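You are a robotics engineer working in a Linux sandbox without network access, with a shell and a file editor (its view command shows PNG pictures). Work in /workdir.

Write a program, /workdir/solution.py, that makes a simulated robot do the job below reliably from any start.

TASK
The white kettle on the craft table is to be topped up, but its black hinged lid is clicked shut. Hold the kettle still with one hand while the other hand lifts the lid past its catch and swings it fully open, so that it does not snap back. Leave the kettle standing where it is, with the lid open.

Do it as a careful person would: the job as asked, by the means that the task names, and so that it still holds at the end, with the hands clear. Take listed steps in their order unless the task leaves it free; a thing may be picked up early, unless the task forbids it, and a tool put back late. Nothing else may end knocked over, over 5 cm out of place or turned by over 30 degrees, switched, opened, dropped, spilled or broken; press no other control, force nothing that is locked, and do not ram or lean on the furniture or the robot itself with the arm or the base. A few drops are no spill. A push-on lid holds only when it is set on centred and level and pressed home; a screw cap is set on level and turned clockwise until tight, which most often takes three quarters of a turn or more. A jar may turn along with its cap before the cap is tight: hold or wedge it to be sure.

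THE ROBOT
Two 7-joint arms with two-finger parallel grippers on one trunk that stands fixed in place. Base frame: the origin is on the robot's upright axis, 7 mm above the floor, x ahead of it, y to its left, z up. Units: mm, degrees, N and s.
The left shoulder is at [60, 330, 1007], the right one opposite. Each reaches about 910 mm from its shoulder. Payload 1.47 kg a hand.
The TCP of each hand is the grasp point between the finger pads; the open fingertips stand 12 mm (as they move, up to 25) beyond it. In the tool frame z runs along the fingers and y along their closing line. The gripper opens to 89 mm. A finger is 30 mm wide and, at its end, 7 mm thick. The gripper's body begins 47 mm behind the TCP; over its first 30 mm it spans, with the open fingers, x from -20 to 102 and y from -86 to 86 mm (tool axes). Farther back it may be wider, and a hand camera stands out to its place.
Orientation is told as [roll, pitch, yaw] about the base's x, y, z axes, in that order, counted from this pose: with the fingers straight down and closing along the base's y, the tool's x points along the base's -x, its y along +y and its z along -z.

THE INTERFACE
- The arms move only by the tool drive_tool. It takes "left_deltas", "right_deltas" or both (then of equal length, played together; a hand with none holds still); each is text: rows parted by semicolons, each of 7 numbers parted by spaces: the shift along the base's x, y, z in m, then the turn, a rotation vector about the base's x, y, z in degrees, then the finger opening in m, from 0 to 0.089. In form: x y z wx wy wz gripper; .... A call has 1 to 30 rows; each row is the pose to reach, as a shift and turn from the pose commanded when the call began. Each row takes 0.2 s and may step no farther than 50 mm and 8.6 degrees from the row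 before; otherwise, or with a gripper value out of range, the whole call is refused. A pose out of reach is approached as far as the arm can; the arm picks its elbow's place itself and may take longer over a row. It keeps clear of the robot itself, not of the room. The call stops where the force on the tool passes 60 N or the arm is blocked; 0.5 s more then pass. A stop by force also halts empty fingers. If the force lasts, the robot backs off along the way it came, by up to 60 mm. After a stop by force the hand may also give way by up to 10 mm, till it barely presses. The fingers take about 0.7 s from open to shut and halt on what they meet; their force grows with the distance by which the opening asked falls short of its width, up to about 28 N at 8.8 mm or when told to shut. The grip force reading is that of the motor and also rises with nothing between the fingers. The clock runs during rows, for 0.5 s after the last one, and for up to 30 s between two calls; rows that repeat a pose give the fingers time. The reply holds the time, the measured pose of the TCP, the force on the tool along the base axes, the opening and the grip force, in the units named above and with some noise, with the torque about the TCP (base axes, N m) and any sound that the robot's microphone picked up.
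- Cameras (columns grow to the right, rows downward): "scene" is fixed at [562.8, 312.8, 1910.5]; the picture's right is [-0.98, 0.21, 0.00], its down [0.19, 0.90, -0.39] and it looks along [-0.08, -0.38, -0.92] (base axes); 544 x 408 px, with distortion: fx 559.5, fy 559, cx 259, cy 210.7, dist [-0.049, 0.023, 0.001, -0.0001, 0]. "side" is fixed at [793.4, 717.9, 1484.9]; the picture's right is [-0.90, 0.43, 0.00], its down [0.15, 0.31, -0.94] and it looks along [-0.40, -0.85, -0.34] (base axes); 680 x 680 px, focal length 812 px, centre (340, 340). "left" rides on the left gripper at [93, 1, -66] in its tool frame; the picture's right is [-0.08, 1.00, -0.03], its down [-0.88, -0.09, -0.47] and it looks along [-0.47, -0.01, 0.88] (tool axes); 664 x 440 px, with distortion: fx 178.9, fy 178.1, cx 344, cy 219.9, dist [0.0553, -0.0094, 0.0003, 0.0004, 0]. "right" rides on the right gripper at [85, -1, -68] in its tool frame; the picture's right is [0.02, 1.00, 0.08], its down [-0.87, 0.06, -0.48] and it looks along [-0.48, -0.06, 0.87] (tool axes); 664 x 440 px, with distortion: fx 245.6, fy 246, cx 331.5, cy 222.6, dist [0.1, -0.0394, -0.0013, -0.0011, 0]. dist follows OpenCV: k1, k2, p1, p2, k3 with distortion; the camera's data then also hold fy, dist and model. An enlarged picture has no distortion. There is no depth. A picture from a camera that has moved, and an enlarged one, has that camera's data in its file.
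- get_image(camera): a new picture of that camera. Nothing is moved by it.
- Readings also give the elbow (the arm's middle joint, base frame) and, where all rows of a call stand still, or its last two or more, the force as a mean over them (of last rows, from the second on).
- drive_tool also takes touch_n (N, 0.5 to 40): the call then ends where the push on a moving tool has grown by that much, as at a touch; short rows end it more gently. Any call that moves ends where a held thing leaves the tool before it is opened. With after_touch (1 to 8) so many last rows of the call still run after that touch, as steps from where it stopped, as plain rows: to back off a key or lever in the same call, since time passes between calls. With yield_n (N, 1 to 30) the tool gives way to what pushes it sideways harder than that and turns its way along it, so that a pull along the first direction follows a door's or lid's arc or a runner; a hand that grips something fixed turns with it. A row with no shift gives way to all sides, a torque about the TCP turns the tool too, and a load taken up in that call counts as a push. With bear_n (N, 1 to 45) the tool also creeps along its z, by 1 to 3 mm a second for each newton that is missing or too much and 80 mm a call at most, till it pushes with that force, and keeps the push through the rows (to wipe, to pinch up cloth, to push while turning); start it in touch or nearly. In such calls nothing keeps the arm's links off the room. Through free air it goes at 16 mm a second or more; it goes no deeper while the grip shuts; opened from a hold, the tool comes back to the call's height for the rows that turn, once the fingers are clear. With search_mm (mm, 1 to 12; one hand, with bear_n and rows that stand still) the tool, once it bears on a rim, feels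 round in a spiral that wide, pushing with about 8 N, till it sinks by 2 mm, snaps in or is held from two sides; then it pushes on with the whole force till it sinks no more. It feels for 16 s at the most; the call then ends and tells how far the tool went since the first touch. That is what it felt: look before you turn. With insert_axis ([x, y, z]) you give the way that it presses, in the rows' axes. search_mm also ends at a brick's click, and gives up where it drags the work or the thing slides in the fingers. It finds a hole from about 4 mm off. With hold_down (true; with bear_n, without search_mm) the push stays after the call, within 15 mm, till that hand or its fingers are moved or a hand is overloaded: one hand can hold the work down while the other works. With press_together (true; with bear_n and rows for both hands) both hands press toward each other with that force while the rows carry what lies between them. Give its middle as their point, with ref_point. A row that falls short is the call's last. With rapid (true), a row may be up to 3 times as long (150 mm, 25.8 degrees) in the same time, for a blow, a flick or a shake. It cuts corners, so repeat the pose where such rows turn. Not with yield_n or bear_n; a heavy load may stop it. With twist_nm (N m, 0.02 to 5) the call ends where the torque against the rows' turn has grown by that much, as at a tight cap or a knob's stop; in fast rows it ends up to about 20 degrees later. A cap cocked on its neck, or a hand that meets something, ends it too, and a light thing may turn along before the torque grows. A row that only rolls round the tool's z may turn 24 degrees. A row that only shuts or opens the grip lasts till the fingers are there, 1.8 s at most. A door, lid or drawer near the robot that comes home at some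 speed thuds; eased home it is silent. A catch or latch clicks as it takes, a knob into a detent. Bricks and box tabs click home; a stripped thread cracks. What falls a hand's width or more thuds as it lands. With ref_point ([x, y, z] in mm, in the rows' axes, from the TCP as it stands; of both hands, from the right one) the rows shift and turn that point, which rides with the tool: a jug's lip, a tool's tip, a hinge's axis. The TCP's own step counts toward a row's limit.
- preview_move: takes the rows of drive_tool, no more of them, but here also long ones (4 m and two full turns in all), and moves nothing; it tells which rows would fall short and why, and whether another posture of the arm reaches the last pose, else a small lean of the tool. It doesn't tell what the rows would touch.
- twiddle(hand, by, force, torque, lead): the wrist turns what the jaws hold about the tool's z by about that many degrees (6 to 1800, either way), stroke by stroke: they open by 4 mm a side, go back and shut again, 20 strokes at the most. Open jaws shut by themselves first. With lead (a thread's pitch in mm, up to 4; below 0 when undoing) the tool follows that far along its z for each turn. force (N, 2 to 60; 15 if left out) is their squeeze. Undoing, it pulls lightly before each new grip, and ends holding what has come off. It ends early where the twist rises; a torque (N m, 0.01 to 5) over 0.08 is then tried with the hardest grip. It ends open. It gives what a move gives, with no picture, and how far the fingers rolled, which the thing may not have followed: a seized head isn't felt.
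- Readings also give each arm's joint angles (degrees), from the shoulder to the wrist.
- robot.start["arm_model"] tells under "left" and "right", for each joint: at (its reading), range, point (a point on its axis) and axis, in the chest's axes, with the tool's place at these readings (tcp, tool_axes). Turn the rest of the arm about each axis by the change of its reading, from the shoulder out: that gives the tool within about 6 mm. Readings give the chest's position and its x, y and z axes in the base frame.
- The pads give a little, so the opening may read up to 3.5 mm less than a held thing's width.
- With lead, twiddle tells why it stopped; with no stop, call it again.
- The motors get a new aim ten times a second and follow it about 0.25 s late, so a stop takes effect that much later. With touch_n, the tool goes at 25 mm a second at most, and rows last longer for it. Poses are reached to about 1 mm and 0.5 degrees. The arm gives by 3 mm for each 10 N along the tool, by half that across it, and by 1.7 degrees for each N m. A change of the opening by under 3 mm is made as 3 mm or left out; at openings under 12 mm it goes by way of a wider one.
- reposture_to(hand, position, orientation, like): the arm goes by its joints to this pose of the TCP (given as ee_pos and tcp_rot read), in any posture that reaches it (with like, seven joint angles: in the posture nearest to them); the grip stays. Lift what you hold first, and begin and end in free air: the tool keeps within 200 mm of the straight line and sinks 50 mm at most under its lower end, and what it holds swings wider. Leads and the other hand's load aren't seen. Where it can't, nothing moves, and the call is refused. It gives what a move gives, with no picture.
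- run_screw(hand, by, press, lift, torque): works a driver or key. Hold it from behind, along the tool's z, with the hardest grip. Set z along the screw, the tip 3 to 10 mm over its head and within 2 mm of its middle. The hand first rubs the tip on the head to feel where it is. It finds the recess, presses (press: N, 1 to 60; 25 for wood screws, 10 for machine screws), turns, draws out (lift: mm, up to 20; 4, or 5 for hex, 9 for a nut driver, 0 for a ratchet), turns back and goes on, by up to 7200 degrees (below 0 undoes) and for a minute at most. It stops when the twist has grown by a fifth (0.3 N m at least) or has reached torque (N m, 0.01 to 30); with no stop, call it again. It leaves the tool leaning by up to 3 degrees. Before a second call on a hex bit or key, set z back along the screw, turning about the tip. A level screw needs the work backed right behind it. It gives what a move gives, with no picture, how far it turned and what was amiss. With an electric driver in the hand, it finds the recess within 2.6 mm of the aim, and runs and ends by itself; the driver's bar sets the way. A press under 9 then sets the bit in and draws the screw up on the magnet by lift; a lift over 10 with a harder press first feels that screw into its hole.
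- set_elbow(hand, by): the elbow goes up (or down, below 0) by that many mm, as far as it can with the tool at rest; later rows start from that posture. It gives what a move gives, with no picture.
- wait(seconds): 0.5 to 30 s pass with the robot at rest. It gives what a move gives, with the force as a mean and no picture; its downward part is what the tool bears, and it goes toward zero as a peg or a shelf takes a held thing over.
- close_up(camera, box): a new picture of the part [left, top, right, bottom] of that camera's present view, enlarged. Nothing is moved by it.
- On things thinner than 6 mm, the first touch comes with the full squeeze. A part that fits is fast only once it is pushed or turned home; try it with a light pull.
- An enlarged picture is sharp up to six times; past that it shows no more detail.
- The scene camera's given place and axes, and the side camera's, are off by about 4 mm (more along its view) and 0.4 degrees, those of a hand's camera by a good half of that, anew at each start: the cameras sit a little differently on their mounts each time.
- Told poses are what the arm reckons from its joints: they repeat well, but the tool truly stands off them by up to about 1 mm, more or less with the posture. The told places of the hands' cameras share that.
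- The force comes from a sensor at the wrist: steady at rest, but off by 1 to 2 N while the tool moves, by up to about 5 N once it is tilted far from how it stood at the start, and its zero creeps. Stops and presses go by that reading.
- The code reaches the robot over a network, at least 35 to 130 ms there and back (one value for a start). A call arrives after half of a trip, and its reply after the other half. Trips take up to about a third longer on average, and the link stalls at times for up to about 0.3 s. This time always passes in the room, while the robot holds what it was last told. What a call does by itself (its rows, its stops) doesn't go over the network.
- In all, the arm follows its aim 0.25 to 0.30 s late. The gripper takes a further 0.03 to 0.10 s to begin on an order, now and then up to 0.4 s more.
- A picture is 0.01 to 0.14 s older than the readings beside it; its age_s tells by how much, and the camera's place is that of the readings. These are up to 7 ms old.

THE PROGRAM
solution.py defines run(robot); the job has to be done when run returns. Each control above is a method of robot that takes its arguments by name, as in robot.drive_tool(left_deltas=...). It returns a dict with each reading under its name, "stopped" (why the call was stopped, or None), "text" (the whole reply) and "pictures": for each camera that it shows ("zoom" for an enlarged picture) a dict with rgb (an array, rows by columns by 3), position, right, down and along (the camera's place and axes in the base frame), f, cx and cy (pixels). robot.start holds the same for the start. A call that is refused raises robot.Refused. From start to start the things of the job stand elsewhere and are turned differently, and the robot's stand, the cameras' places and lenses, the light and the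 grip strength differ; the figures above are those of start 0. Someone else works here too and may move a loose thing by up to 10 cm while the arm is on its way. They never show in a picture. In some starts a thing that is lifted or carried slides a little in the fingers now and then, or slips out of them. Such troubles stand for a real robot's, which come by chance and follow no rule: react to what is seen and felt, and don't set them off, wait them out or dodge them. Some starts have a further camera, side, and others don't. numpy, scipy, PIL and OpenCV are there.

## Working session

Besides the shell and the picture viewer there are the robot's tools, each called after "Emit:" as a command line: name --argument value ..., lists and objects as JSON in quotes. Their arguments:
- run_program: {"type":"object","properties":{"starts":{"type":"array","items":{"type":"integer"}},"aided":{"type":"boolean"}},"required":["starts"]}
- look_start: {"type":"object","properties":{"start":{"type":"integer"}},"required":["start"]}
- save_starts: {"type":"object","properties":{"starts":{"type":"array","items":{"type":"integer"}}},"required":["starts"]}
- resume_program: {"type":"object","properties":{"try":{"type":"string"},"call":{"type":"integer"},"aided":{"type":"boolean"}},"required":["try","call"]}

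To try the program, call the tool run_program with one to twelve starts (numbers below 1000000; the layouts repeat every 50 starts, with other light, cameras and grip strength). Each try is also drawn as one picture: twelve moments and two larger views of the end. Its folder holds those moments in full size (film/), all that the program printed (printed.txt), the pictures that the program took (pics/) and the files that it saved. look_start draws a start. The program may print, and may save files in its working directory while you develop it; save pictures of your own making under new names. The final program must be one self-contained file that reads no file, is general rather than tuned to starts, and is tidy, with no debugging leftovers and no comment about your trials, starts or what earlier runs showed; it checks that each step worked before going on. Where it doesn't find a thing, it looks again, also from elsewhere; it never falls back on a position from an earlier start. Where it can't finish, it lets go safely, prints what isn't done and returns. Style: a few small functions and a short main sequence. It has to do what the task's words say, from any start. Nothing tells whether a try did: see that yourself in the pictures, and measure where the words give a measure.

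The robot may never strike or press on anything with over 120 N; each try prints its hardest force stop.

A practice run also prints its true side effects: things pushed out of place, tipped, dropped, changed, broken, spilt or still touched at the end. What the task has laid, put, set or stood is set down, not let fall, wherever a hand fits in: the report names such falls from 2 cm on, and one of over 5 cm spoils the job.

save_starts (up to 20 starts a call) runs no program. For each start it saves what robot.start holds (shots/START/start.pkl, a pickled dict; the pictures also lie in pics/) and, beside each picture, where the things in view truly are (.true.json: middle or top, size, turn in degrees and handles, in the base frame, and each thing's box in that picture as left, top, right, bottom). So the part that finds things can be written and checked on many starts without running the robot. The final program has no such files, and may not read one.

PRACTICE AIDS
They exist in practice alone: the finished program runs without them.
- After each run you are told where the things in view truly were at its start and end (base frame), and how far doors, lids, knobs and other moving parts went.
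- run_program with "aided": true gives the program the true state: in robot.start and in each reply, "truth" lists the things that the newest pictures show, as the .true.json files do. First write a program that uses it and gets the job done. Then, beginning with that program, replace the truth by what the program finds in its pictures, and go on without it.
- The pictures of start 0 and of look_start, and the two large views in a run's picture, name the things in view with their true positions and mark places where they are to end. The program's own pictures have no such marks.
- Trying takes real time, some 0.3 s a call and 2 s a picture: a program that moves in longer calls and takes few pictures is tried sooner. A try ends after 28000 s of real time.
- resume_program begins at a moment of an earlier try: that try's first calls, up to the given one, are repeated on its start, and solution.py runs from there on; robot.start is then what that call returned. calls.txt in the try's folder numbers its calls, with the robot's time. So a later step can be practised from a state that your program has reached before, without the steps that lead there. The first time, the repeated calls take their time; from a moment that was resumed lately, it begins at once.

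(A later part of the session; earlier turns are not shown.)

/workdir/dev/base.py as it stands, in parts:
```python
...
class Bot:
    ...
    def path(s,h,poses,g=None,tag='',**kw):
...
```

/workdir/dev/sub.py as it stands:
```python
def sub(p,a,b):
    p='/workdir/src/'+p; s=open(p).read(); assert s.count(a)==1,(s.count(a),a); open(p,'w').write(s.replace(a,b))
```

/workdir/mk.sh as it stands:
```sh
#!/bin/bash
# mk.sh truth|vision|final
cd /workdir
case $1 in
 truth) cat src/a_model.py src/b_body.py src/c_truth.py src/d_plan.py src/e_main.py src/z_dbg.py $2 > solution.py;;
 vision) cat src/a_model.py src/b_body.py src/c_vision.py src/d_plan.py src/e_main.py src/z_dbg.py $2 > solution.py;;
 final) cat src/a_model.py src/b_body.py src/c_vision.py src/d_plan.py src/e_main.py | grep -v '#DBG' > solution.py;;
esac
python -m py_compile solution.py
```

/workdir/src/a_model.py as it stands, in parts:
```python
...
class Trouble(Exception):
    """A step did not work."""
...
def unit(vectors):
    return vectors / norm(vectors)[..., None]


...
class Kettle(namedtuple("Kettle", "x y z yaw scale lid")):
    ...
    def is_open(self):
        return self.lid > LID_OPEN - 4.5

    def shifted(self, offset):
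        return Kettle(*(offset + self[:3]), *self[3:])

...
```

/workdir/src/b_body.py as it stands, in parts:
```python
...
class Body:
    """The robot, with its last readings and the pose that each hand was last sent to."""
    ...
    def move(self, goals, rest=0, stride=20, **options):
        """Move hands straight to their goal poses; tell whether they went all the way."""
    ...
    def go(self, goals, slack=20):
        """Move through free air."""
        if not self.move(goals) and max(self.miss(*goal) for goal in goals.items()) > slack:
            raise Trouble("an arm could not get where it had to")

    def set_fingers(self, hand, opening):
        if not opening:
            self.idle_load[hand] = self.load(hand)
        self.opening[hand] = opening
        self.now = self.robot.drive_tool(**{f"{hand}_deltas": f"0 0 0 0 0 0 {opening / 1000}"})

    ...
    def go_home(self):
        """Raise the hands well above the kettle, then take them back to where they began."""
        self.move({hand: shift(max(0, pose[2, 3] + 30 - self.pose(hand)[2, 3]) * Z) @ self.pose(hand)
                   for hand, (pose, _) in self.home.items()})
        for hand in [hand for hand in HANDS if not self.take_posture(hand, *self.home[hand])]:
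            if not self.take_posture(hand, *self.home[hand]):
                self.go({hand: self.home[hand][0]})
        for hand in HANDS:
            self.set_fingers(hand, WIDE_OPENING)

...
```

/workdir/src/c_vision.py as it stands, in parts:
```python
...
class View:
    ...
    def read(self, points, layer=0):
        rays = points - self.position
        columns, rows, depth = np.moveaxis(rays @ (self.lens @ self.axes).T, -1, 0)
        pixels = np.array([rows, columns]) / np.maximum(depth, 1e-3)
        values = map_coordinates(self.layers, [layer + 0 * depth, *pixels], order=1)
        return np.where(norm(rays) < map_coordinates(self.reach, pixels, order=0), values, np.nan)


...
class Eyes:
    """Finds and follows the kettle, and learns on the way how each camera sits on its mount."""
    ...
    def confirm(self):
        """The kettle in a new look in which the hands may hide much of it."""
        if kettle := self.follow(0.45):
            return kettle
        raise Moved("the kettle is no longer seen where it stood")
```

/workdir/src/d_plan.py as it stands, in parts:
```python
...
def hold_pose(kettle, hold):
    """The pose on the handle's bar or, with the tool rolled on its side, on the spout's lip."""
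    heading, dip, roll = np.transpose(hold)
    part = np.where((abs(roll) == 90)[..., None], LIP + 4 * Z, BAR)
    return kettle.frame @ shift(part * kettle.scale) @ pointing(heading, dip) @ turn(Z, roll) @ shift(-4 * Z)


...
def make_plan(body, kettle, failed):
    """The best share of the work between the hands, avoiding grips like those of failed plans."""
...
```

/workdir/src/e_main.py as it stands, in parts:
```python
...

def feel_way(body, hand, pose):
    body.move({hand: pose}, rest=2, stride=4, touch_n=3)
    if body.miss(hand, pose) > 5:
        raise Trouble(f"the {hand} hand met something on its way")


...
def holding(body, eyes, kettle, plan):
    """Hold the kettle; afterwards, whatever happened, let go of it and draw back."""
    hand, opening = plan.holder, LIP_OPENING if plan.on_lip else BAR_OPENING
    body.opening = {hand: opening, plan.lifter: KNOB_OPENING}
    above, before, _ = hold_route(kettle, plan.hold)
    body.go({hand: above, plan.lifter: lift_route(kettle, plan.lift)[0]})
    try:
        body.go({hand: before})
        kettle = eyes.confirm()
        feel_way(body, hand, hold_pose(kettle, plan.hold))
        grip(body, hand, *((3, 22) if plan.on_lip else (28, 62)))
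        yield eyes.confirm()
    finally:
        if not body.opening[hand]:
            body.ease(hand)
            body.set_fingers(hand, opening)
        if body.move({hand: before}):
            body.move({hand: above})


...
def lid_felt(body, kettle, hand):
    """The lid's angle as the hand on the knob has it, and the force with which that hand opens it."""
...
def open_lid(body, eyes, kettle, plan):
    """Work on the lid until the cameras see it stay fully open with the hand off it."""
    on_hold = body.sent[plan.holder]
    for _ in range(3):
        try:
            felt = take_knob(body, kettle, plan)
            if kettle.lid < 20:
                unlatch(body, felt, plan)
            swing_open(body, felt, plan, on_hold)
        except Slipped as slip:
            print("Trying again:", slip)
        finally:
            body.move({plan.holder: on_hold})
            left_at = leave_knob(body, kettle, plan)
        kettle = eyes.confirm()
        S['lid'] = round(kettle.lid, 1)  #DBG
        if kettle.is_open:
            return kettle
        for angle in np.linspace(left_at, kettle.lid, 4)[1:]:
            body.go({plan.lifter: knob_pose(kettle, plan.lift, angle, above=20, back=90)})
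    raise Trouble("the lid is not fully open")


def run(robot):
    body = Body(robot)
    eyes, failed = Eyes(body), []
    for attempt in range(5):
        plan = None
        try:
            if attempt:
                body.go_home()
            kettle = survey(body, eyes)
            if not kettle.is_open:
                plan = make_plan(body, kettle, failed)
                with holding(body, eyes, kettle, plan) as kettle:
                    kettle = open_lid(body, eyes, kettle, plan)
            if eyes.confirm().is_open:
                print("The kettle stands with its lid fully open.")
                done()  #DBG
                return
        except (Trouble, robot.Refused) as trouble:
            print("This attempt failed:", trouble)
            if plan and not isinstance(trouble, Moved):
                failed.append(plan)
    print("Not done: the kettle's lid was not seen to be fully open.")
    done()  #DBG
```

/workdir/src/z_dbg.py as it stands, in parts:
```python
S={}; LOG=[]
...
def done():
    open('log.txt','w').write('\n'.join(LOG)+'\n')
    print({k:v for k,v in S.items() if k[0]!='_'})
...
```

Emit:
run_program --starts '[53,69,70,66]' --aided true

```text
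start 53: the program ran to its end; ended at 77 s after 57 calls; force stops 0; side effects: none; picture: runs/035_start53/film.png
truly, at the start (base frame, mm): kettle middle [726.0, -165.0, 920.0], turned -39.0 degrees; kettle lid middle [706.0, -148.0, 1016.0], turned to -0.0 degrees (shut 0.0, open 82.0)
truly, at the end (base frame, mm): kettle middle [726.0, -165.0, 920.0], turned -39.0 degrees; kettle lid middle [742.0, -177.0, 1071.0], turned to 81.7 degrees (shut 0.0, open 82.0); kettle switch middle [685.0, -251.0, 848.0], turned to 0.0 degrees (shut 0.0, open 14.0); dark blue felt squeegee middle [898.0, -238.0, 829.0], turned -92.0 degrees; round paint brush middle [969.0, -156.0, 834.0], turned -10.0 degrees; heat tool switch middle [1056.0, -419.0, 881.0], slid to 0.0 (shut 0.0, open 9.0); craft heat tool middle [1034.0, -421.0, 852.0], turned -175.0 degrees; heat tool plug middle [948.0, -614.0, 896.0], turned -175.0 degrees; wide flat glue brush middle [913.0, 65.0, 833.0], turned 46.0 degrees; steel teaspoon middle [1045.0, -129.0, 895.0], turned -107.0 degrees; white tea mug middle [1066.0, -112.0, 883.0], turned -93.0 degrees
truly, parts that move: kettle lid turns from 0 (shut) to 82 (open) degrees: -0 at the start, -0 to 82 on the way, 81.7 at the end; kettle switch turns from 0 (shut) to 14 (open) degrees: 0 at the start, 0 to 0 on the way, 0 at the end; heat tool switch slides from 0 (shut) to 9 (open) mm: 0 at the start, 0 to 0 on the way, 0 at the end
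The kettle stands with its lid fully open.
{'see': [84, 83, 78, 77, 80, 83], 'pv': 2, 'plan': ['l[-20 30 90][105  5 -5]c97'], 'w': [10.8, 22.4], 'touch': -6.3, 'str': 41, 'tau': 0.57, 'stop': 80, 'lid': 82.4}

start 69: the program ran to its end; ended at 80 s after 60 calls; force stops 0; side effects: none; picture: runs/035_start69/film.png
truly, at the start (base frame, mm): kettle middle [689.0, -211.0, 1015.0], turned -21.0 degrees; kettle lid middle [661.0, -199.0, 1122.0], turned to -0.0 degrees (shut 0.0, open 82.0)
truly, at the end (base frame, mm): kettle middle [688.0, -209.0, 1015.0], turned -21.0 degrees; kettle lid middle [710.0, -217.0, 1184.0], turned to 81.7 degrees (shut 0.0, open 82.0); kettle switch middle [676.0, -314.0, 934.0], turned to 0.0 degrees (shut 0.0, open 14.0); dark blue felt squeegee middle [904.0, -356.0, 914.0], turned -130.0 degrees; round paint brush middle [975.0, -252.0, 919.0], turned -20.0 degrees; craft heat tool middle [996.0, -555.0, 938.0], turned 175.0 degrees; paint stir stick middle [1020.0, -187.0, 913.0], turned -132.0 degrees; heat tool plug middle [864.0, -751.0, 988.0], turned 175.0 degrees
truly, parts that move: kettle lid turns from 0 (shut) to 82 (open) degrees: -0 at the start, -0 to 82 on the way, 81.7 at the end; kettle switch turns from 0 (shut) to 14 (open) degrees: -0 at the start, -0 to -0 on the way, 0 at the end
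The kettle stands with its lid fully open.
{'see': [82, 84, 79, 76, 76, 80], 'pv': 2, 'plan': ['l[-20 30 -90][105  5 -5]c115'], 'w': [12.3, 25.2], 'touch': -6.3, 'str': 41, 'tau': 1.85, 'stop': 82, 'lid': 85.7}

start 70: the program ran to its end; ended at 79 s after 56 calls; force stops 0; side effects: none; picture: runs/035_start70/film.png
truly, at the start (base frame, mm): kettle middle [675.0, 13.0, 1009.0], turned -17.0 degrees; kettle lid middle [647.0, 22.0, 1116.0], turned to -0.0 degrees (shut 0.0, open 82.0)
truly, at the end (base frame, mm): kettle middle [675.0, 13.0, 1009.0], turned -18.0 degrees; kettle lid middle [697.0, 6.0, 1177.0], turned to 81.8 degrees (shut 0.0, open 82.0); kettle switch middle [668.0, -93.0, 928.0], turned to 0.0 degrees (shut 0.0, open 14.0); round paint brush middle [986.0, -249.0, 913.0], turned -19.0 degrees; dark blue felt squeegee middle [970.0, -343.0, 908.0], turned -148.0 degrees; wide flat glue brush middle [970.0, 86.0, 911.0], turned -12.0 degrees
truly, parts that move: kettle lid turns from 0 (shut) to 82 (open) degrees: -0 at the start, -0 to 82 on the way, 81.8 at the end; kettle switch turns from 0 (shut) to 14 (open) degrees: -0 at the start, -0 to -0 on the way, 0 at the end
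The kettle stands with its lid fully open.
{'see': [83, 82, 74, 78, 76, 78], 'pv': 2, 'plan': ['l[20 30 90][105  5 -5]c117'], 'w': [11.2, 25.3], 'touch': -7.5, 'str': 39, 'tau': 1.36, 'stop': 80, 'lid': 79.3}

start 66: the program ran to its end; ended at 81 s after 58 calls; force stops 0; side effects: none; picture: runs/035_start66/film.png
truly, at the start (base frame, mm): kettle middle [627.0, -107.0, 927.0], turned -33.0 degrees; kettle lid middle [605.0, -91.0, 1024.0], turned to -0.0 degrees (shut 0.0, open 82.0)
truly, at the end (base frame, mm): kettle middle [626.0, -107.0, 927.0], turned -33.0 degrees; kettle lid middle [644.0, -118.0, 1079.0], turned to 82.0 degrees (shut 0.0, open 82.0); kettle switch middle [595.0, -197.0, 855.0], turned to 0.0 degrees (shut 0.0, open 14.0); dark blue felt squeegee middle [880.0, -179.0, 836.0], turned -152.0 degrees; round paint brush middle [918.0, -105.0, 840.0], turned -11.0 degrees; heat tool switch middle [1003.0, -370.0, 887.0], slid to 0.0 (shut 0.0, open 9.0); craft heat tool middle [981.0, -372.0, 858.0], turned -175.0 degrees
truly, parts that move: kettle lid turns from 0 (shut) to 82 (open) degrees: -0 at the start, -0 to 82 on the way, 82 at the end; kettle switch turns from 0 (shut) to 14 (open) degrees: -0 at the start, -0 to -0 on the way, 0 at the end; heat tool switch slides from 0 (shut) to 9 (open) mm: 0 at the start, 0 to 0 on the way, 0 at the end
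The kettle stands with its lid fully open.
{'see': [83, 84, 85, 80, 81, 81], 'pv': 2, 'plan': ['l[-20 20 -90][105  5 -5]c101'], 'w': [8.4, 22.8], 'touch': -5.7, 'str': 45, 'tau': 1.41, 'stop': 80, 'lid': 82.8}
```

```bash
cd /workdir && python - <<'EOF'
import sys; sys.path.insert(0,'dev')
from sub import sub
sub('e_main.py','''    try:
        body.go({hand: before})
        kettle = eyes.confirm()
        feel_way(body, hand, hold_pose(kettle, plan.hold))
''','''    feel_way(body, hand, before, touch=5)
    try:
        feel_way(body, hand, hold_pose(eyes.confirm(), plan.hold))
''')
sub('e_main.py','''def feel_way(body, hand, pose):
    body.move({hand: pose}, rest=2, stride=4, touch_n=3)''','''def feel_way(body, hand, pose, touch=3):
    """Move a hand slowly, and stop if it touches anything."""
    body.move({hand: pose}, rest=2, stride=4, touch_n=touch)''')
s=open('src/e_main.py').read()
s=s[:s.index('def run(robot):')]+'''def run(robot):
    body = Body(robot)
    eyes, failed = Eyes(body), []
    for _ in range(5):
        plan = None
        try:
            kettle = survey(body, eyes)
            if not kettle.is_open:
                plan = make_plan(body, kettle, failed)
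                with holding(body, eyes, kettle, plan) as kettle:
                    open_lid(body, eyes, kettle, plan)
            if not eyes.confirm().is_open:
                raise Trouble("the lid did not stay open")
            print("The kettle stands with its lid fully open.")
            done()  #DBG
            return
        except (Trouble, robot.Refused) as trouble:
            print("This attempt failed:", trouble)
            if plan and not isinstance(trouble, Moved):
                failed.append(plan)
            body.go_home()
    print("Not done: the kettle's lid was not seen to be fully open.")
    done()  #DBG
'''
open('src/e_main.py','w').write(s)
sub('e_main.py','''        if kettle.is_open:
            return kettle
''','''        if kettle.is_open:
            return
''')
sub('b_body.py','''                self.go({hand: self.home[hand][0]})''','''                self.move({hand: self.home[hand][0]}, touch_n=8)''')
EOF
cat > dev/t5.py <<'EOF'

_survey=survey
def survey(body, eyes):
    k=_survey(body,eyes)
    S['_s']=S.get('_s',0)+1
    if S['_s']<=2:
        p=make_plan(body,k,[])
        d=hold_pose(k,p.hold)[:3,2]*[1,1,0]; d=unit(d)*90 if S['_s']==1 else np.cross(Z,unit(d))*30
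        k=k.shifted(d); eyes.last=eyes.last._replace(kettle=k)
    return k
_cg=check_grips
def check_grips(body,plan):
    k=S.get('_k')
    if k and not S.get('_slip') and lid_felt(body,k,plan.lifter)[0]>40:
        S['_slip']=1
        body.set_fingers(plan.lifter,40); body.robot.wait(seconds=1); body.set_fingers(plan.lifter,0)
    _cg(body,plan)
_sw=swing_open
def swing_open(body,k,plan,on_hold):
    S['_k']=k; _sw(body,k,plan,on_hold)
_cf=Eyes.confirm
def cf(self):
    k=_cf(self)
    if k.is_open and not S.get('_op'):
        S['_op']=1; k=k._replace(lid=77)
    return k
Eyes.confirm=cf
EOF
./mk.sh vision dev/t5.py && echo built
```

```text
built
```

Emit:
run_program --starts '[103,100,107,114]' --aided true

```text
start 103: the program ran to its end; ended at 238 s after 149 calls; force stops 0; side effects: none; picture: runs/036_start103/film.png
truly, at the start (base frame, mm): kettle middle [726.0, -165.0, 920.0], turned -39.0 degrees; kettle lid middle [706.0, -148.0, 1016.0], turned to -0.0 degrees (shut 0.0, open 82.0)
truly, at the end (base frame, mm): kettle middle [728.0, -167.0, 920.0], turned -39.0 degrees; kettle lid middle [745.0, -179.0, 1071.0], turned to 81.9 degrees (shut 0.0, open 82.0); kettle switch middle [688.0, -253.0, 848.0], turned to 0.0 degrees (shut 0.0, open 14.0); dark blue felt squeegee middle [898.0, -238.0, 829.0], turned -92.0 degrees; round paint brush middle [969.0, -156.0, 834.0], turned -10.0 degrees; heat tool switch middle [1056.0, -419.0, 881.0], slid to 0.0 (shut 0.0, open 9.0); heat tool plug middle [947.0, -614.0, 896.0], turned -175.0 degrees; craft heat tool middle [1034.0, -421.0, 852.0], turned -175.0 degrees; wide flat glue brush middle [913.0, 65.0, 833.0], turned 46.0 degrees; steel teaspoon middle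 [1045.0, -130.0, 895.0], turned -107.0 degrees; white tea mug middle [1066.0, -113.0, 883.0], turned -93.0 degrees
truly, parts that move: kettle lid turns from 0 (shut) to 82 (open) degrees: -0 at the start, -0 to 82 on the way, 81.9 at the end; kettle switch turns from 0 (shut) to 14 (open) degrees: -0 at the start, -0 to -0 on the way, 0 at the end; heat tool switch slides from 0 (shut) to 9 (open) mm: 0 at the start, 0 to 0 on the way, 0 at the end
This attempt failed: the kettle is no longer seen where it stood
This attempt failed: the kettle is no longer seen where it stood
Trying again: the knob slipped out of the fingers
The kettle stands with its lid fully open.
{'see': [85, 82, 10, 84, 82, 81, 84, 81, 79, 80, 83, 77, 76, 81], 'pv': 10, 'plan': ['l[-20 30 -90][105 20 20]c49', 'l[-20 30 -90][105 20 20]c49', 'l[-20 30 -90][105 20 20]c49', 'l[-20 30 -90][105 20 20]c49', 'l[-20 30 -90][105 20 20]c49'], 'w': [11.1, 22.5, 22.5, 22.5], 'touch': -0.8, 'str': 25, 'tau': 0.28, 'lid': 83.6, 'stop': 81}

start 100: the program ran to its end; ended at 235 s after 141 calls; force stops 0; side effects: none; picture: runs/036_start100/film.png
truly, at the start (base frame, mm): kettle middle [618.0, 120.0, 998.0], turned 6.0 degrees; kettle lid middle [589.0, 118.0, 1104.0], turned to -0.0 degrees (shut 0.0, open 82.0)
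truly, at the end (base frame, mm): kettle middle [618.0, 122.0, 998.0], turned 6.0 degrees; kettle lid middle [640.0, 125.0, 1165.0], turned to 81.7 degrees (shut 0.0, open 82.0); wide flat glue brush middle [833.0, 229.0, 902.0], turned 6.0 degrees; kettle switch middle [654.0, 24.0, 919.0], turned to 0.0 degrees (shut 0.0, open 14.0)
truly, parts that move: kettle lid turns from 0 (shut) to 82 (open) degrees: -0 at the start, -0 to 82 on the way, 81.7 at the end; kettle switch turns from 0 (shut) to 14 (open) degrees: -0 at the start, -0 to -0 on the way, 0 at the end
This attempt failed: the left hand met something on its way
This attempt failed: the kettle is no longer seen where it stood
Trying again: the knob slipped out of the fingers
The kettle stands with its lid fully open.
{'see': [73, 77, 77, 80, 77, 76, 79, 79, 75, 84, 80, 79, 81], 'pv': 10, 'plan': ['l[265 20 36][75 20 -5]c47', 'l[265 20 36][105 20  5]c31', 'l[265  5 36][105 20  5]c46', 'r[-20 30 -90][255 20  5]c53', 'r[-20 30 -90][255 20  5]c53'], '!!': 2, 'w': [12.0, 24.8, 24.8, 24.8], 'touch': -3.1, 'str': 33, 'tau': 0.73, 'lid': 78.8, 'stop': 79}

start 107: the program ran to its end; ended at 270 s after 149 calls; force stops 0; side effects: none; picture: runs/036_start107/film.png
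truly, at the start (base frame, mm): kettle middle [679.0, -161.0, 1024.0], turned 138.0 degrees; kettle lid middle [701.0, -182.0, 1132.0], turned to -0.0 degrees (shut 0.0, open 82.0)
truly, at the end (base frame, mm): kettle middle [679.0, -161.0, 1024.0], turned 139.0 degrees; kettle lid middle [661.0, -146.0, 1194.0], turned to 81.9 degrees (shut 0.0, open 82.0); kettle switch middle [728.0, -66.0, 942.0], turned to 0.0 degrees (shut 0.0, open 14.0); wide flat glue brush middle [904.0, 40.0, 925.0], turned 68.0 degrees
truly, parts that move: kettle lid turns from 0 (shut) to 82 (open) degrees: -0 at the start, -0 to 82 on the way, 81.9 at the end; kettle switch turns from 0 (shut) to 14 (open) degrees: -0 at the start, -0 to -0 on the way, 0 at the end
This attempt failed: the kettle is no longer seen where it stood
This attempt failed: the kettle is no longer seen where it stood
Trying again: the knob slipped out of the fingers
The kettle stands with its lid fully open.
{'see': [86, 84, 11, 85, 84, 80, 86, 83, 81, 80, 82, 75, 77, 80], 'pv': 10, 'plan': ['l[235  5 36][300 20 20]c0', 'l[235  5 36][270 35 50]c5', 'l[125  5 -36][300 20 20]c0', 'l[235  5 36][300 20 20]c2', 'l[115  5 -36][300 20 20]c0'], '!!': 2, 'w': [46.8, 25.2, 25.2, 25.2], 'touch': -2.9, 'str': 21, 'tau': 0.92, 'lid': 82.1, 'stop': 79}

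start 114: the program ran to its end; ended at 334 s after 206 calls; force stops 0; side effects: none; picture: runs/036_start114/film.png
truly, at the start (base frame, mm): kettle middle [649.0, 18.0, 895.0], turned 121.0 degrees; kettle lid middle [663.0, -5.0, 989.0], turned to -0.0 degrees (shut 0.0, open 82.0)
truly, at the end (base frame, mm): kettle middle [646.0, 17.0, 895.0], turned 117.0 degrees; kettle lid middle [636.0, 34.0, 1042.0], turned to 81.9 degrees (shut 0.0, open 82.0); kettle switch middle [716.0, 78.0, 824.0], turned to 0.0 degrees (shut 0.0, open 14.0); wide flat glue brush middle [861.0, 72.0, 809.0], turned -24.0 degrees
truly, parts that move: kettle lid turns from 0 (shut) to 82 (open) degrees: -0 at the start, -0 to 82 on the way, 81.9 at the end; kettle switch turns from 0 (shut) to 14 (open) degrees: -0 at the start, -0 to -0 on the way, 0 at the end
This attempt failed: the kettle is no longer seen where it stood
This attempt failed: the kettle is no longer seen where it stood
Trying again: the knob slipped out of the fingers
This attempt failed: the kettle is no longer seen where it stood
The kettle stands with its lid fully open.
{'see': [90, 85, 9, 90, 85, 79, 90, 85, 75, 67, 38, 87, 83, 75, 75, 68, 71, 70, 75], 'pv': 12, 'plan': ['l[125 20 -36][270 50 50]c0', 'l[125 35 -36][330 20 20]c0', 'l[125 35 -36][330 20 20]c0', 'l[135 20 -36][285 50 50]c18', 'l[125  5 -36][255 50 50]c0', 'r[235  5 36][225 65 95]c13'], '!!': 3, 'w': [41.7, 21.8, 41.7, 21.8, 21.8, 21.8], 'touch': 0.2, 'str': 26, 'tau': 1.53, 'stop': 79, 'lid': 80.9}
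```

```bash
cd /workdir && for r in 100 107 114; do echo == $r; grep -E '^(seen|  !!)' runs/036_start$r/log.txt | cut -c1-260; done
```

```text
== 100
seen [588.1 115.6 890.1   6.5   1.    0. ] 1.0162912775262996 [84.5 45.9 88.8  0. ] [82.6 47.2 87.5 17.3]
seen [585.3 117.5 893.    6.4   1.    0. ] 1.0033753938295762 [69.7 78.4 83.3  0. ] [53.3 76.7 85.3 21.3]
  !! 39.6 {'left': (110.5, [0, 53, -23, 21, 91, 102, -113]), 'right': (90.6, [4, 52, -9, 19, 84, 114, -77])} left hand out of reach, approached as far as the arm can: row 6 (row 6: the arm is stretched; short by 11.0 mm and 0.0 degrees) right hand out of reach
seen [589.1 115.8 889.4   6.1   1.    0. ] 1.0157819276218376 [84.3 56.8 89.2  0. ] [86.4 55.6 88.4 17. ]
seen [586.1 117.8 892.6   5.9   1.    0. ] 1.0027242698938905 [74.1 80.4 84.   0. ] [55.4 79.5 84.4 16.3]
seen [585.8 116.8 894.1   6.4   1.    0. ] 1.0029006242396974 [83.  61.4 87.   0. ] [51.6 52.5 87.5  4.8]
  !! 88.0 {'left': (39.2, [-10, 49, -23, 16, 101, 121, -72]), 'right': (35.5, [47, 27, 44, 50, -82, 104, -12])} left hand out of reach, approached as far as the arm can: row 7 (row 7: the arm is stretched; short by 4.0 mm and 0.0 degrees)
seen [589.3 116.1 889.1   6.1   1.    0. ] 1.016334179804916 [84.5 54.1 89.5  0. ] [85.7 55.6 89.  16.8]
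seen [586.  117.8 892.6   6.    1.    0. ] 1.0025865978794062 [74.8 79.4 83.7  0. ] [57.4 80.9 84.  20. ]
seen [585.5 117.1 894.2   6.3   1.    0. ] 1.0026827579227764 [83.3 66.7 87.5  0. ] [47.5 58.9 88.1  9.5]
seen [584.9 117.1 894.3   6.2   1.    0. ] 1.0027497316923213 [76.5 61.9 87.9  0. ] [40.  56.  88.3 11.3]
seen [584.3 117.6 894.4   6.8   1.    0. ] 1.0024585963456 [78.8 83.  90.7  0. ] [48.1 80.  91.1 16.8]
seen [583.7 117.7 894.    6.5   1.   79.1] 1.0017731478319818 [74.8 80.7 85.1  0. ] [75.3 79.2 86.2 72.9]
seen [584.3 118.2 893.8   6.7   1.   78.8] 1.00175703319842 [65.3 81.  84.3  0. ] [72.5 80.4 85.6 69.7]
seen [584.  117.9 893.8   6.7   1.   82.5] 1.0013795911706669 [68.4 77.1 85.4  0. ] [80.9 75.7 85.7 65. ]
== 107
seen [ 704.5 -186.5  914.7  138.2    1.     0. ] 1.0351516007981785 [89.5 80.3 87.2  0. ] [69.2 78.6 85.9 21.3]
seen [ 705.8 -184.6  916.7  138.     1.     0. ] 1.0297486577361281 [86.9 86.2 78.7  0. ] [65.8 86.3 82.2 11.4]
seen [ 810.5 -147.1  916.5  150.1    1.     0. ] 1.0298331983292024 [ 6.3 10.8 15.9  0. ] [ 4.8 11.  15.8  3.6]
  !! 50.0 {'left': (18.4, [61, 20, -8, 67, -80, 67, 49]), 'right': (33.2, [0, 42, -14, 19, 53, 81, -46])} right hand out of reach, approached as far as the arm can: row 6 (row 6: the arm is stretched; short by 17.0 mm and 0.0 degrees)
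seen [ 704.5 -186.4  915.   138.2    1.     0. ] 1.033577074481071 [89.5 81.  85.5  0. ] [67.9 78.2 86.6 21.4]
seen [ 705.5 -184.5  916.9  138.     1.     0. ] 1.0293949580594883 [86.7 85.9 78.8  0. ] [65.5 85.9 80.1 10.4]
seen [ 706.  -183.8  916.8  138.4    1.     0. ] 1.0286294192708247 [77.5 78.2 85.7  0. ] [47.3 76.6 87.1 10.4]
  !! 108.4 {'left': (92.1, [53, 16, 12, 82, -90, 78, 61]), 'right': (106.8, [-15, 54, -15, 18, 86, 103, -75])} right hand out of reach, approached as far as the arm can: row 2 (row 2: the arm is stretched; short by 9.0 mm and 0.0 degrees)
seen [ 705.3 -186.5  914.5  138.1    1.     0. ] 1.0339281435383458 [88.8 80.7 87.1  0. ] [68.8 78.5 86.6 23.4]
seen [ 705.8 -184.5  916.6  137.9    1.     0. ] 1.0294180585871755 [85.8 85.9 77.7  0. ] [67.  85.9 81.9  7.3]
seen [ 704.7 -184.9  917.4  137.5    1.     0. ] 1.0296449487906245 [82.5 82.5 78.2  0. ] [39.7 87.1 75.8 10.3]
seen [ 703.9 -184.3  917.3  137.8    1.     0. ] 1.0299959614595149 [84.1 74.2 82.2  0. ] [32.  81.7 80.9  9.2]
seen [ 704.8 -184.   917.3  138.2    1.     0. ] 1.030308524257719 [86.4 78.7 80.7  0. ] [53.7 81.  80.5 14.1]
seen [ 705.4 -183.2  917.7  139.1    1.    82. ] 1.0311484168664735 [40.9 76.2 73.6  0. ] [73.2 76.3 75.1 68.8]
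seen [ 705.6 -183.   917.8  139.2    1.    82.1] 1.0316386027856248 [44.6 77.  74.4  0. ] [75.3 77.4 77.  67.5]
seen [ 705.8 -183.2  917.6  139.     1.    82.5] 1.0317979646821231 [35.7 79.7 82.1  0. ] [76.2 81.5 83.3 67.6]
== 114
seen [668.2  -7.8 799.  121.9   0.9   0. ] 0.8927346322357692 [91.1 89.8 89.6  0. ] [73.7 88.5 90.5 13.6]
seen [664.8  -7.9 802.2 121.5   0.9   0. ] 0.88809293994435 [87.7 79.4 87.7  0. ] [58.1 83.2 87.8 17.5]
seen [627.  -90.2 802.1 120.7   0.9   0. ] 0.888049505499587 [ 4.3 13.6  9.6  0. ] [ 6.9 13.4 10.8 11.1]
  !! 45.7 {'left': (23.7, [2, 50, -1, 19, 61, 118, -48]), 'right': (19.4, [-2, 27, -14, 58, 76, 106, -91])} left hand out of reach, approached as far as the arm can: row 10 (row 10: the arm is stretched; short by 8.0 mm and 0.0 degrees)
seen [668.3  -7.6 798.8 122.    0.9   0. ] 0.8918970479369532 [91.  89.8 90.2  0. ] [75.6 88.7 91.1 12.3]
seen [664.6  -7.8 802.3 121.5   0.9   0. ] 0.8874922597564363 [86.6 79.3 87.7  0. ] [51.4 84.2 88.9 17.2]
seen [664.5  -8.2 802.4 121.5   0.9   0. ] 0.887546432999537 [88.1 79.3 68.8  0. ] [61.7 83.2 72.9  5.5]
  !! 97.2 {'left': (15.4, [-7, 55, -10, 19, 83, 117, -46]), 'right': (1.2, [32, 18, -20, 58, 28, 69, -33])} left hand out of reach, approached as far as the arm can: row 9 (row 9: the arm is stretched; short by 15.0 mm and 0.0 degrees)
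seen [669.   -7.7 797.9 121.9   0.9   0. ] 0.8927387383720018 [92.3 89.9 88.6  0. ] [73.6 89.6 90.5 13.5]
seen [665.3  -7.9 801.8 121.5   0.9   0. ] 0.8879475579024851 [85.5 80.4 88.5  0. ] [50.9 82.2 88.4 19.5]
seen [664.3  -8.1 802.6 121.4   0.9   0. ] 0.8875040594722206 [67.1 88.4 70.5  0. ] [51.1 78.9 71.6 11.1]
seen [666.4  -8.  802.7 125.7   0.9   0. ] 0.8884417955279255 [82.  52.3 66.2  0. ] [40.6 56.7 67.8  8.8]
seen [668.5 -13.3 803.  126.    0.9   0. ] 0.8887518207041915 [43.7 40.9 30.5  0. ] [21.5 51.2 55.4 12.5]
  !! 199.2 {'left': (63.1, [-10, 63, 2, 22, 84, 123, -52]), 'right': (56.3, [-19, -9, 63, 102, -49, 52, 32])} left hand out of reach, approached as far as the arm can: row 6 (row 6: the arm is stretched; short by 8.0 mm and 0.0 degrees)
seen [664.3 -10.4 798.2 116.3   0.9   0. ] 0.8936542840716132 [90.4 85.4 85.1  0. ] [61.6 85.1 87.  17.8]
seen [660.2 -10.5 802.3 116.    0.9   0. ] 0.8893073423595959 [82.8 77.6 88.6  0. ] [50.7 79.1 88.8 16.9]
seen [660.3  -9.5 802.1 117.5   0.9   0. ] 0.8898697697148176 [77.8 69.5 78.3  0. ] [58.3 67.8 76.4  8.8]
seen [659.2 -12.2 802.2 117.9   0.9   0. ] 0.8907452200528897 [75.5 80.6 67.9  0. ] [58.9 80.6 78.1 15.8]
seen [659.9 -12.7 802.7 116.5   0.9  77.4] 0.8923595014130324 [45.4 82.3 63.8  0. ] [55.6 82.1 65.6 52.3]
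seen [659.8 -12.3 802.8 116.3   0.9  81.3] 0.893333811443833 [44.5 84.4 63.9  0. ] [59.5 87.8 65.5 62.3]
seen [659.5 -12.3 802.9 116.2   0.9  80.9] 0.8941156166785973 [44.9 81.8 63.8  0. ] [59.1 84.  65.9 56.9]
seen [659.6  -9.  802.3 117.5   0.9  82.5] 0.892358144377095 [56.  72.  69.1  0. ] [73.8 81.2 71.2 66.4]
```

```bash
cd /workdir && awk '/^seen \[664.3  -8.1 802.6/{f=1} f{print} /!! 199.2/{exit}' runs/036_start114/log.txt | cut -c1-230
```

```text
seen [664.3  -8.1 802.6 121.4   0.9   0. ] 0.8875040594722206 [67.1 88.4 70.5  0. ] [51.1 78.9 71.6 11.1]
   raw 141.6 l [605.1  95.2 898.9] goal 898.8 F [-1.8 -0.5 -0.5] T [-0.6  0.   2. ] 
grip left 41.7 27.8 [-3.2  0.5 -1. ]
   raw 144.6 l [605.6  94.4 900.1] goal 899.7 F [-1.  -1.2  1.8] T [-5.6 -9.7  1.4] 
   raw 145.8 l [606.1  94.3 900.9] goal 900.6 F [-1.1 -1.2  1.2] T [-5.3 -8.8  1.2] 
seen [666.4  -8.  802.7 125.7   0.9   0. ] 0.8884417955279255 [82.  52.3 66.2  0. ] [40.6 56.7 67.8  8.8]
   raw 147.9 r [ 644.9  -28.6 1061.4] goal 1062.3 F [0.3 2.4 0.3] T [-2.8  0.5 -2.1] 
side -1 [22 22 22 22 22 22 22 23 23 24 25 26 27 29 31 35 34 28 24 20 18 16 15 15] 237 15
side 1 [22 22 22 22 22 23 23 24 25 26 27 29 32 35 34 28 24 20 18 17 16 16] 334 13
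posture right [ 17   9  10 106 -15  24  18] [ 19   9   8 106 -14  24  18] 
posture right [ -1  11  31 105 -23  26  24] [  0  11  29 106 -22  25  23] 
posture right [-19  15  51 104 -34  28  31] [-17  14  48 105 -33  28  30] 
posture right [-32  23  68 103 -49  34  39] [-30  21  66 103 -47  33  38] 
posture right [-38  36  82 101 -66  45  47] [-37  33  80 102 -63  43  46] 
   raw 157.0 r [ 669.3  -20.3 1031.5] goal 1031.6 F [0.  2.5 0.2] T [-2.9  0.1 -2.3] 
   raw 160.4 r [ 669.3  -20.3 1024.9] goal 1014.6 F [0.3 2.3 1.3] T [-2.9  0.4 -2.3] STOP
   raw 161.6 r [ 669.3  -20.3 1027.1] goal 1026.9 F [ 0.2  2.6 -0.1] T [-3.   0.1 -2.3] 
grip right 21.8 28.0 [-1.8 -1.7  2.8]
   raw 164.7 r [ 669.8  -21.  1028.5] goal 1028.2 F [ 0.8 -0.2  3. ] T [-1.6  0.2 -1.8] 
   raw 165.9 r [ 670.2  -21.6 1028.7] goal 1029.5 F [ 0.9  2.8 -1.5] T [-1.   0.4 -2.4] 
   raw 166.8 r [ 670.4  -21.7 1028.8] goal 1031.1 F [ 0.6  3.4 -4.6] T [-1.7  0.7 -2.3] l [605.9  93.9 901.8] goal 899.3 F [-3.5  0.6  3.4] T [-5.6 -8.2  1.1] 
 u [-0.1 -0.3  1.6] -0.5 [-0.1 -0.7] [-0.4  0.8  4.5] ang -0.5 push 6.0 H [ 0.1 -1.3] [-0.6  1.2] [-1.9 -0.7 -3.9] 21.8 39.4
   raw 167.7 r [ 670.9  -21.6 1029. ] goal 1032.4 F [ 0.9  2.8 -7.2] T [-2.2  1.1 -0.8] l [605.8  93.4 902.3] goal 898.6 F [-1.  -1.1  3.9] T [ -8.7 -11.1   0.9] 
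 u [ 0.1 -0.7  3. ] -1.2 [-0.3 -0.5] [0.2 0.7 7.1] ang -0.4 push 8.5 H [ 0.9 -2.1] [-0.9  1.7] [ 1.   0.3 -4.4] 21.8 39.4
   raw 168.5 r [ 670.7  -21.5 1029. ] goal 1033.7 F [  2.5   2.4 -10.9] T [-2.3  0.8 -1.3] l [605.9  93.6 902.2] goal 897.2 F [-3.4  0.5  6.3] T [-11.5 -12.5   0.1] 
 u [-0.  -1.   4.3] -1.9 [-0.1 -0.5] [ 1.5  1.8 10.8] ang -0.4 push 12.2 H [ 0.5 -3.5] [-0.8  1.6] [-1.7 -0.7 -6.8] 21.8 39.4
   raw 169.3 r [ 671.9  -21.2 1029.2] goal 1034.5 F [  0.6   2.3 -12.7] T [-2.9  1.4 -1.4] l [606.   93.3 902.6] goal 896.0 F [-2.1 -0.6  7.9] T [-11.9 -11.8  -0.5] 
 u [-0.7 -1.8  5. ] -2.7 [-0.6 -0.3] [ 0.5  0.1 12.6] ang -0.3 push 13.2 H [ 1.3 -4.6] [-1.1  2. ] [-0.1 -0.3 -8.4] 21.8 39.8
   raw 170.2 r [ 672.1  -20.7 1029.2] goal 1035.6 F [  0.3   2.8 -15.1] T [-3.4  0.4 -0.2] l [605.7  93.1 902.3] goal 894.7 F [-2.5 -0.3 10.9] T [-12.  -12.5  -0.2] 
 u [-0.9 -1.8  6.1] -3.4 [-0.3 -0.3] [-0.1  0.2 15. ] ang -0.3 push 13.8 H [ 1.3 -5.9] [-1.1  1.7] [ -0.6  -0.5 -11.4] 21.8 39.8
   raw 171.0 r [ 671.7  -20.5 1029.5] goal 1036.7 F [  0.3   3.6 -16.3] T [-3.8  0.9 -0.5] l [605.5  93.3 901.7] goal 893.9 F [-2.8 -0.3 11.6] T [-12.6 -12.8   0.1] 
 u [-0.9 -1.9  7.2] -4.3 [0.1 0. ] [-0.8  0.7 16.2] ang 0.0 push 14.5 H [ 1.6 -6.7] [-0.8  1.1] [ -0.7  -0.7 -12.1] 21.8 40.6
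   raw 171.8 r [ 671.8  -20.4 1029.8] goal 1038.4 F [  1.    4.  -19.3] T [-3.6  1.  -1.2] l [605.2  92.9 901.4] goal 892.6 F [-2.4 -1.2 11.8] T [-11.9 -13.4   0.2] 
 u [-0.5 -2.2  9. ] -5.1 [0.1 0.3] [-0.7  1.5 19.2] ang 0.3 push 17.7 H [ 1.9 -8. ] [-1.   0.8] [  0.2  -0.9 -12.3] 21.8 41.3
   raw 172.7 r [ 671.3  -19.8 1030.2] goal 1039.9 F [  0.2   4.4 -20.7] T [-3.4  1.3 -1. ] l [604.5  92.4 899.4] goal 890.6 F [-2.4 -1.4 13.5] T [-12.5 -12.8  -0.2] 
 u [-0.2 -2.9 10.4] -6.1 [0.9 0.7] [-1.5  1.1 20.6] ang 0.7 push 19.0 H [  1.8 -10. ] [-1.  -1.2] [  0.4  -1.  -14. ] 21.8 42.5
   raw 173.5 r [ 671.9  -19.1 1031.1] goal 1041.9 F [  0.4   4.3 -21.2] T [-3.3  1.7 -1.1] l [605.   91.6 898. ] goal 888.4 F [-2.5 -1.3 14. ] T [-13.3 -13.2   0.4] 
 u [ 0.4 -3.3 12.4] -7.3 [1.1 1.6] [-1.3  1.2 21.1] ang 1.5 push 19.9 H [  1.7 -12.2] [-1.9 -2.6] [  0.2  -1.  -14.5] 21.8 43.7
   raw 174.4 r [ 672.  -18. 1032.] goal 1044.8 F [ -0.3   4.8 -23. ] T [-3.3  1.8 -1.6] l [604.9  91.2 896.8] goal 885.7 F [-1.9 -1.7 15.9] T [-14.7 -13.9   0.7] 
 u [ 1.  -3.9 15.3] -8.5 [2.  2.5] [-2.1  0.9 22.9] ang 2.4 push 21.0 H [  1.6 -14.9] [-2.2 -3.8] [  0.9  -0.8 -16.4] 21.8 44.9
   raw 175.3 r [ 668.1  -11.8 1055.3] goal 1047.8 F [-6.8  3.5  0.4] T [ 0.7  2.9 -0.8] l [605.3  88.4 897.8] goal 882.9 F [ 0.  -3.8 20.5] T [-12.8 -15.1   1.1] 
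 u [ 1.9 -4.3 18.3] -9.7 [ 9.3 25.8] [-4.8 -5.2 -0.5] ang 21.0 push 1.8 H [  1.1 -17.7] [-4.7 -2.8] [  3.7  -0.5 -21. ] 20.7 44.9
   raw 177.3 r [ 655.1    3.  1066.8] goal 1055.7 F [-0.9  5.   4.6] T [-0.1  1.5 -3.3] l [608.3  93.5 897.7] goal 898.6 F [ 5.  -5.  -3.4] T [ -1.7 -10.6   3.7] 
 s 26 -0.8 [ 1.4  0.5 -5.2] [0. 0. 0.] [7.6 2.9 2.9] 21.4
   raw 179.0 r [ 646.5   13.7 1072.2] goal 1063.8 F [-0.5  6.   3. ] T [-0.3  1.4 -3.2] l [607.9  93.7 898.9] goal 898.6 F [ 2.8 -4.  -1.3] T [ -2.1 -11.3   3. ] 
   raw 184.1 l [607.3  94.  901. ] goal 900.6 F [ 0.6 -2.4 -0.2] T [-2.6 -8.6  2.4] 
   raw 188.3 r [ 531.8    9.1 1109.9] goal 1109.4 F [0.4 4.1 0.1] T [-3.1  0.2 -5.3] 
seen [668.5 -13.3 803.  126.    0.9   0. ] 0.8887518207041915 [43.7 40.9 30.5  0. ] [21.5 51.2 55.4 12.5]
   raw 190.1 l [606.2  93.6 901.4] goal 901.6 F [ 0.2 -2.5 -0.2] T [-4.  -8.4  2.1] 
   raw 191.4 l [606.5  93.6 901.8] goal 901.7 F [-1.1 -0.9  0.9] T [-3.9 -8.1  1.7] 
   raw 194.6 l [644.8 186.6 906.8] goal 906.8 F [-1.9 -0.7 -0.9] T [-0.9  0.3  2. ] 
   raw 197.1 l [ 645.9  187.3 1068.5] goal 1068.2 F [-1.8 -0.7 -0.8] T [-0.9  0.2  1.8] 
   raw 199.2 l [ 644.4  186.9 1170.6] goal 1233.7 F [-1.9 -0.6 -0.9] T [-1.   0.   2.1] r [ 532.3    9.  1221.5] goal 1277.8 F [0.6 3.5 0. ] T [-2.7  0.1 -4.5] 
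  !! 199.2 {'left': (63.1, [-10, 63, 2, 22, 84, 123, -52]), 'right': (56.3, [-19, -9, 63, 102, -49, 52, 32])} left hand out of reach, approached as far as the arm can: row 6 (row 6: the arm is stretched; short by 8.0 mm and 0.0 de
```

```bash
cd /workdir && python - <<'EOF'
import sys; sys.path.insert(0,'dev')
from sub import sub
sub('a_model.py','LID_OPEN - 4.5','LID_OPEN - 5')
EOF
./mk.sh final && wc -l solution.py && awk 'length>120{print FILENAME": "FNR": "length}' solution.py; grep -nE '\bS\[|\bS\.|log\(|dbg|done\(\)|truth|open\(' solution.py; python -m pyflakes solution.py 2>&1 | head; python -m pycodestyle --max-line-length=120 solution.py 2>&1 | head; python - <<'EOF'
import ast,re,collections
s=open('/workdir/solution.py').read(); t=ast.parse(s)
names=[n.name for n in ast.walk(t) if isinstance(n,(ast.FunctionDef,ast.ClassDef))]+[x.id for n in t.body if isinstance(n,ast.Assign) for x in ast.walk(n.targets[0]) if isinstance(x,ast.Name)]+[a.asname or a.name for n in t.body if isinstance(n,(ast.Import,ast.ImportFrom)) for a in n.names]
print([n for n in names if len(re.findall(r'\b'+n+r'\b',s))<2], len([n for n in ast.walk(t) if isinstance(n,ast.FunctionDef)]))
print(sorted([(n.end_lineno-n.lineno+1,n.name) for n in ast.walk(t) if isinstance(n,ast.FunctionDef)])[-8:])
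EOF
./mk.sh vision
```

```text
835 solution.py
solution.py: 444: 122
128:    def is_open(self):
378:        red, green, blue = np.log(rgb / (rgb.mean((0, 1)) + 1) + 0.15).transpose(2, 0, 1)
762:def swing_open(body, kettle, plan, on_hold):
801:            swing_open(body, felt, plan, on_hold)
python3.13: No module named pyflakes
python3.13: No module named pycodestyle
[] 84
[(17, 'holding'), (18, '__init__'), (18, 'swing_open'), (20, 'make_plan'), (20, 'open_lid'), (21, 'run'), (24, 'unlatch'), (29, 'outline')]
```

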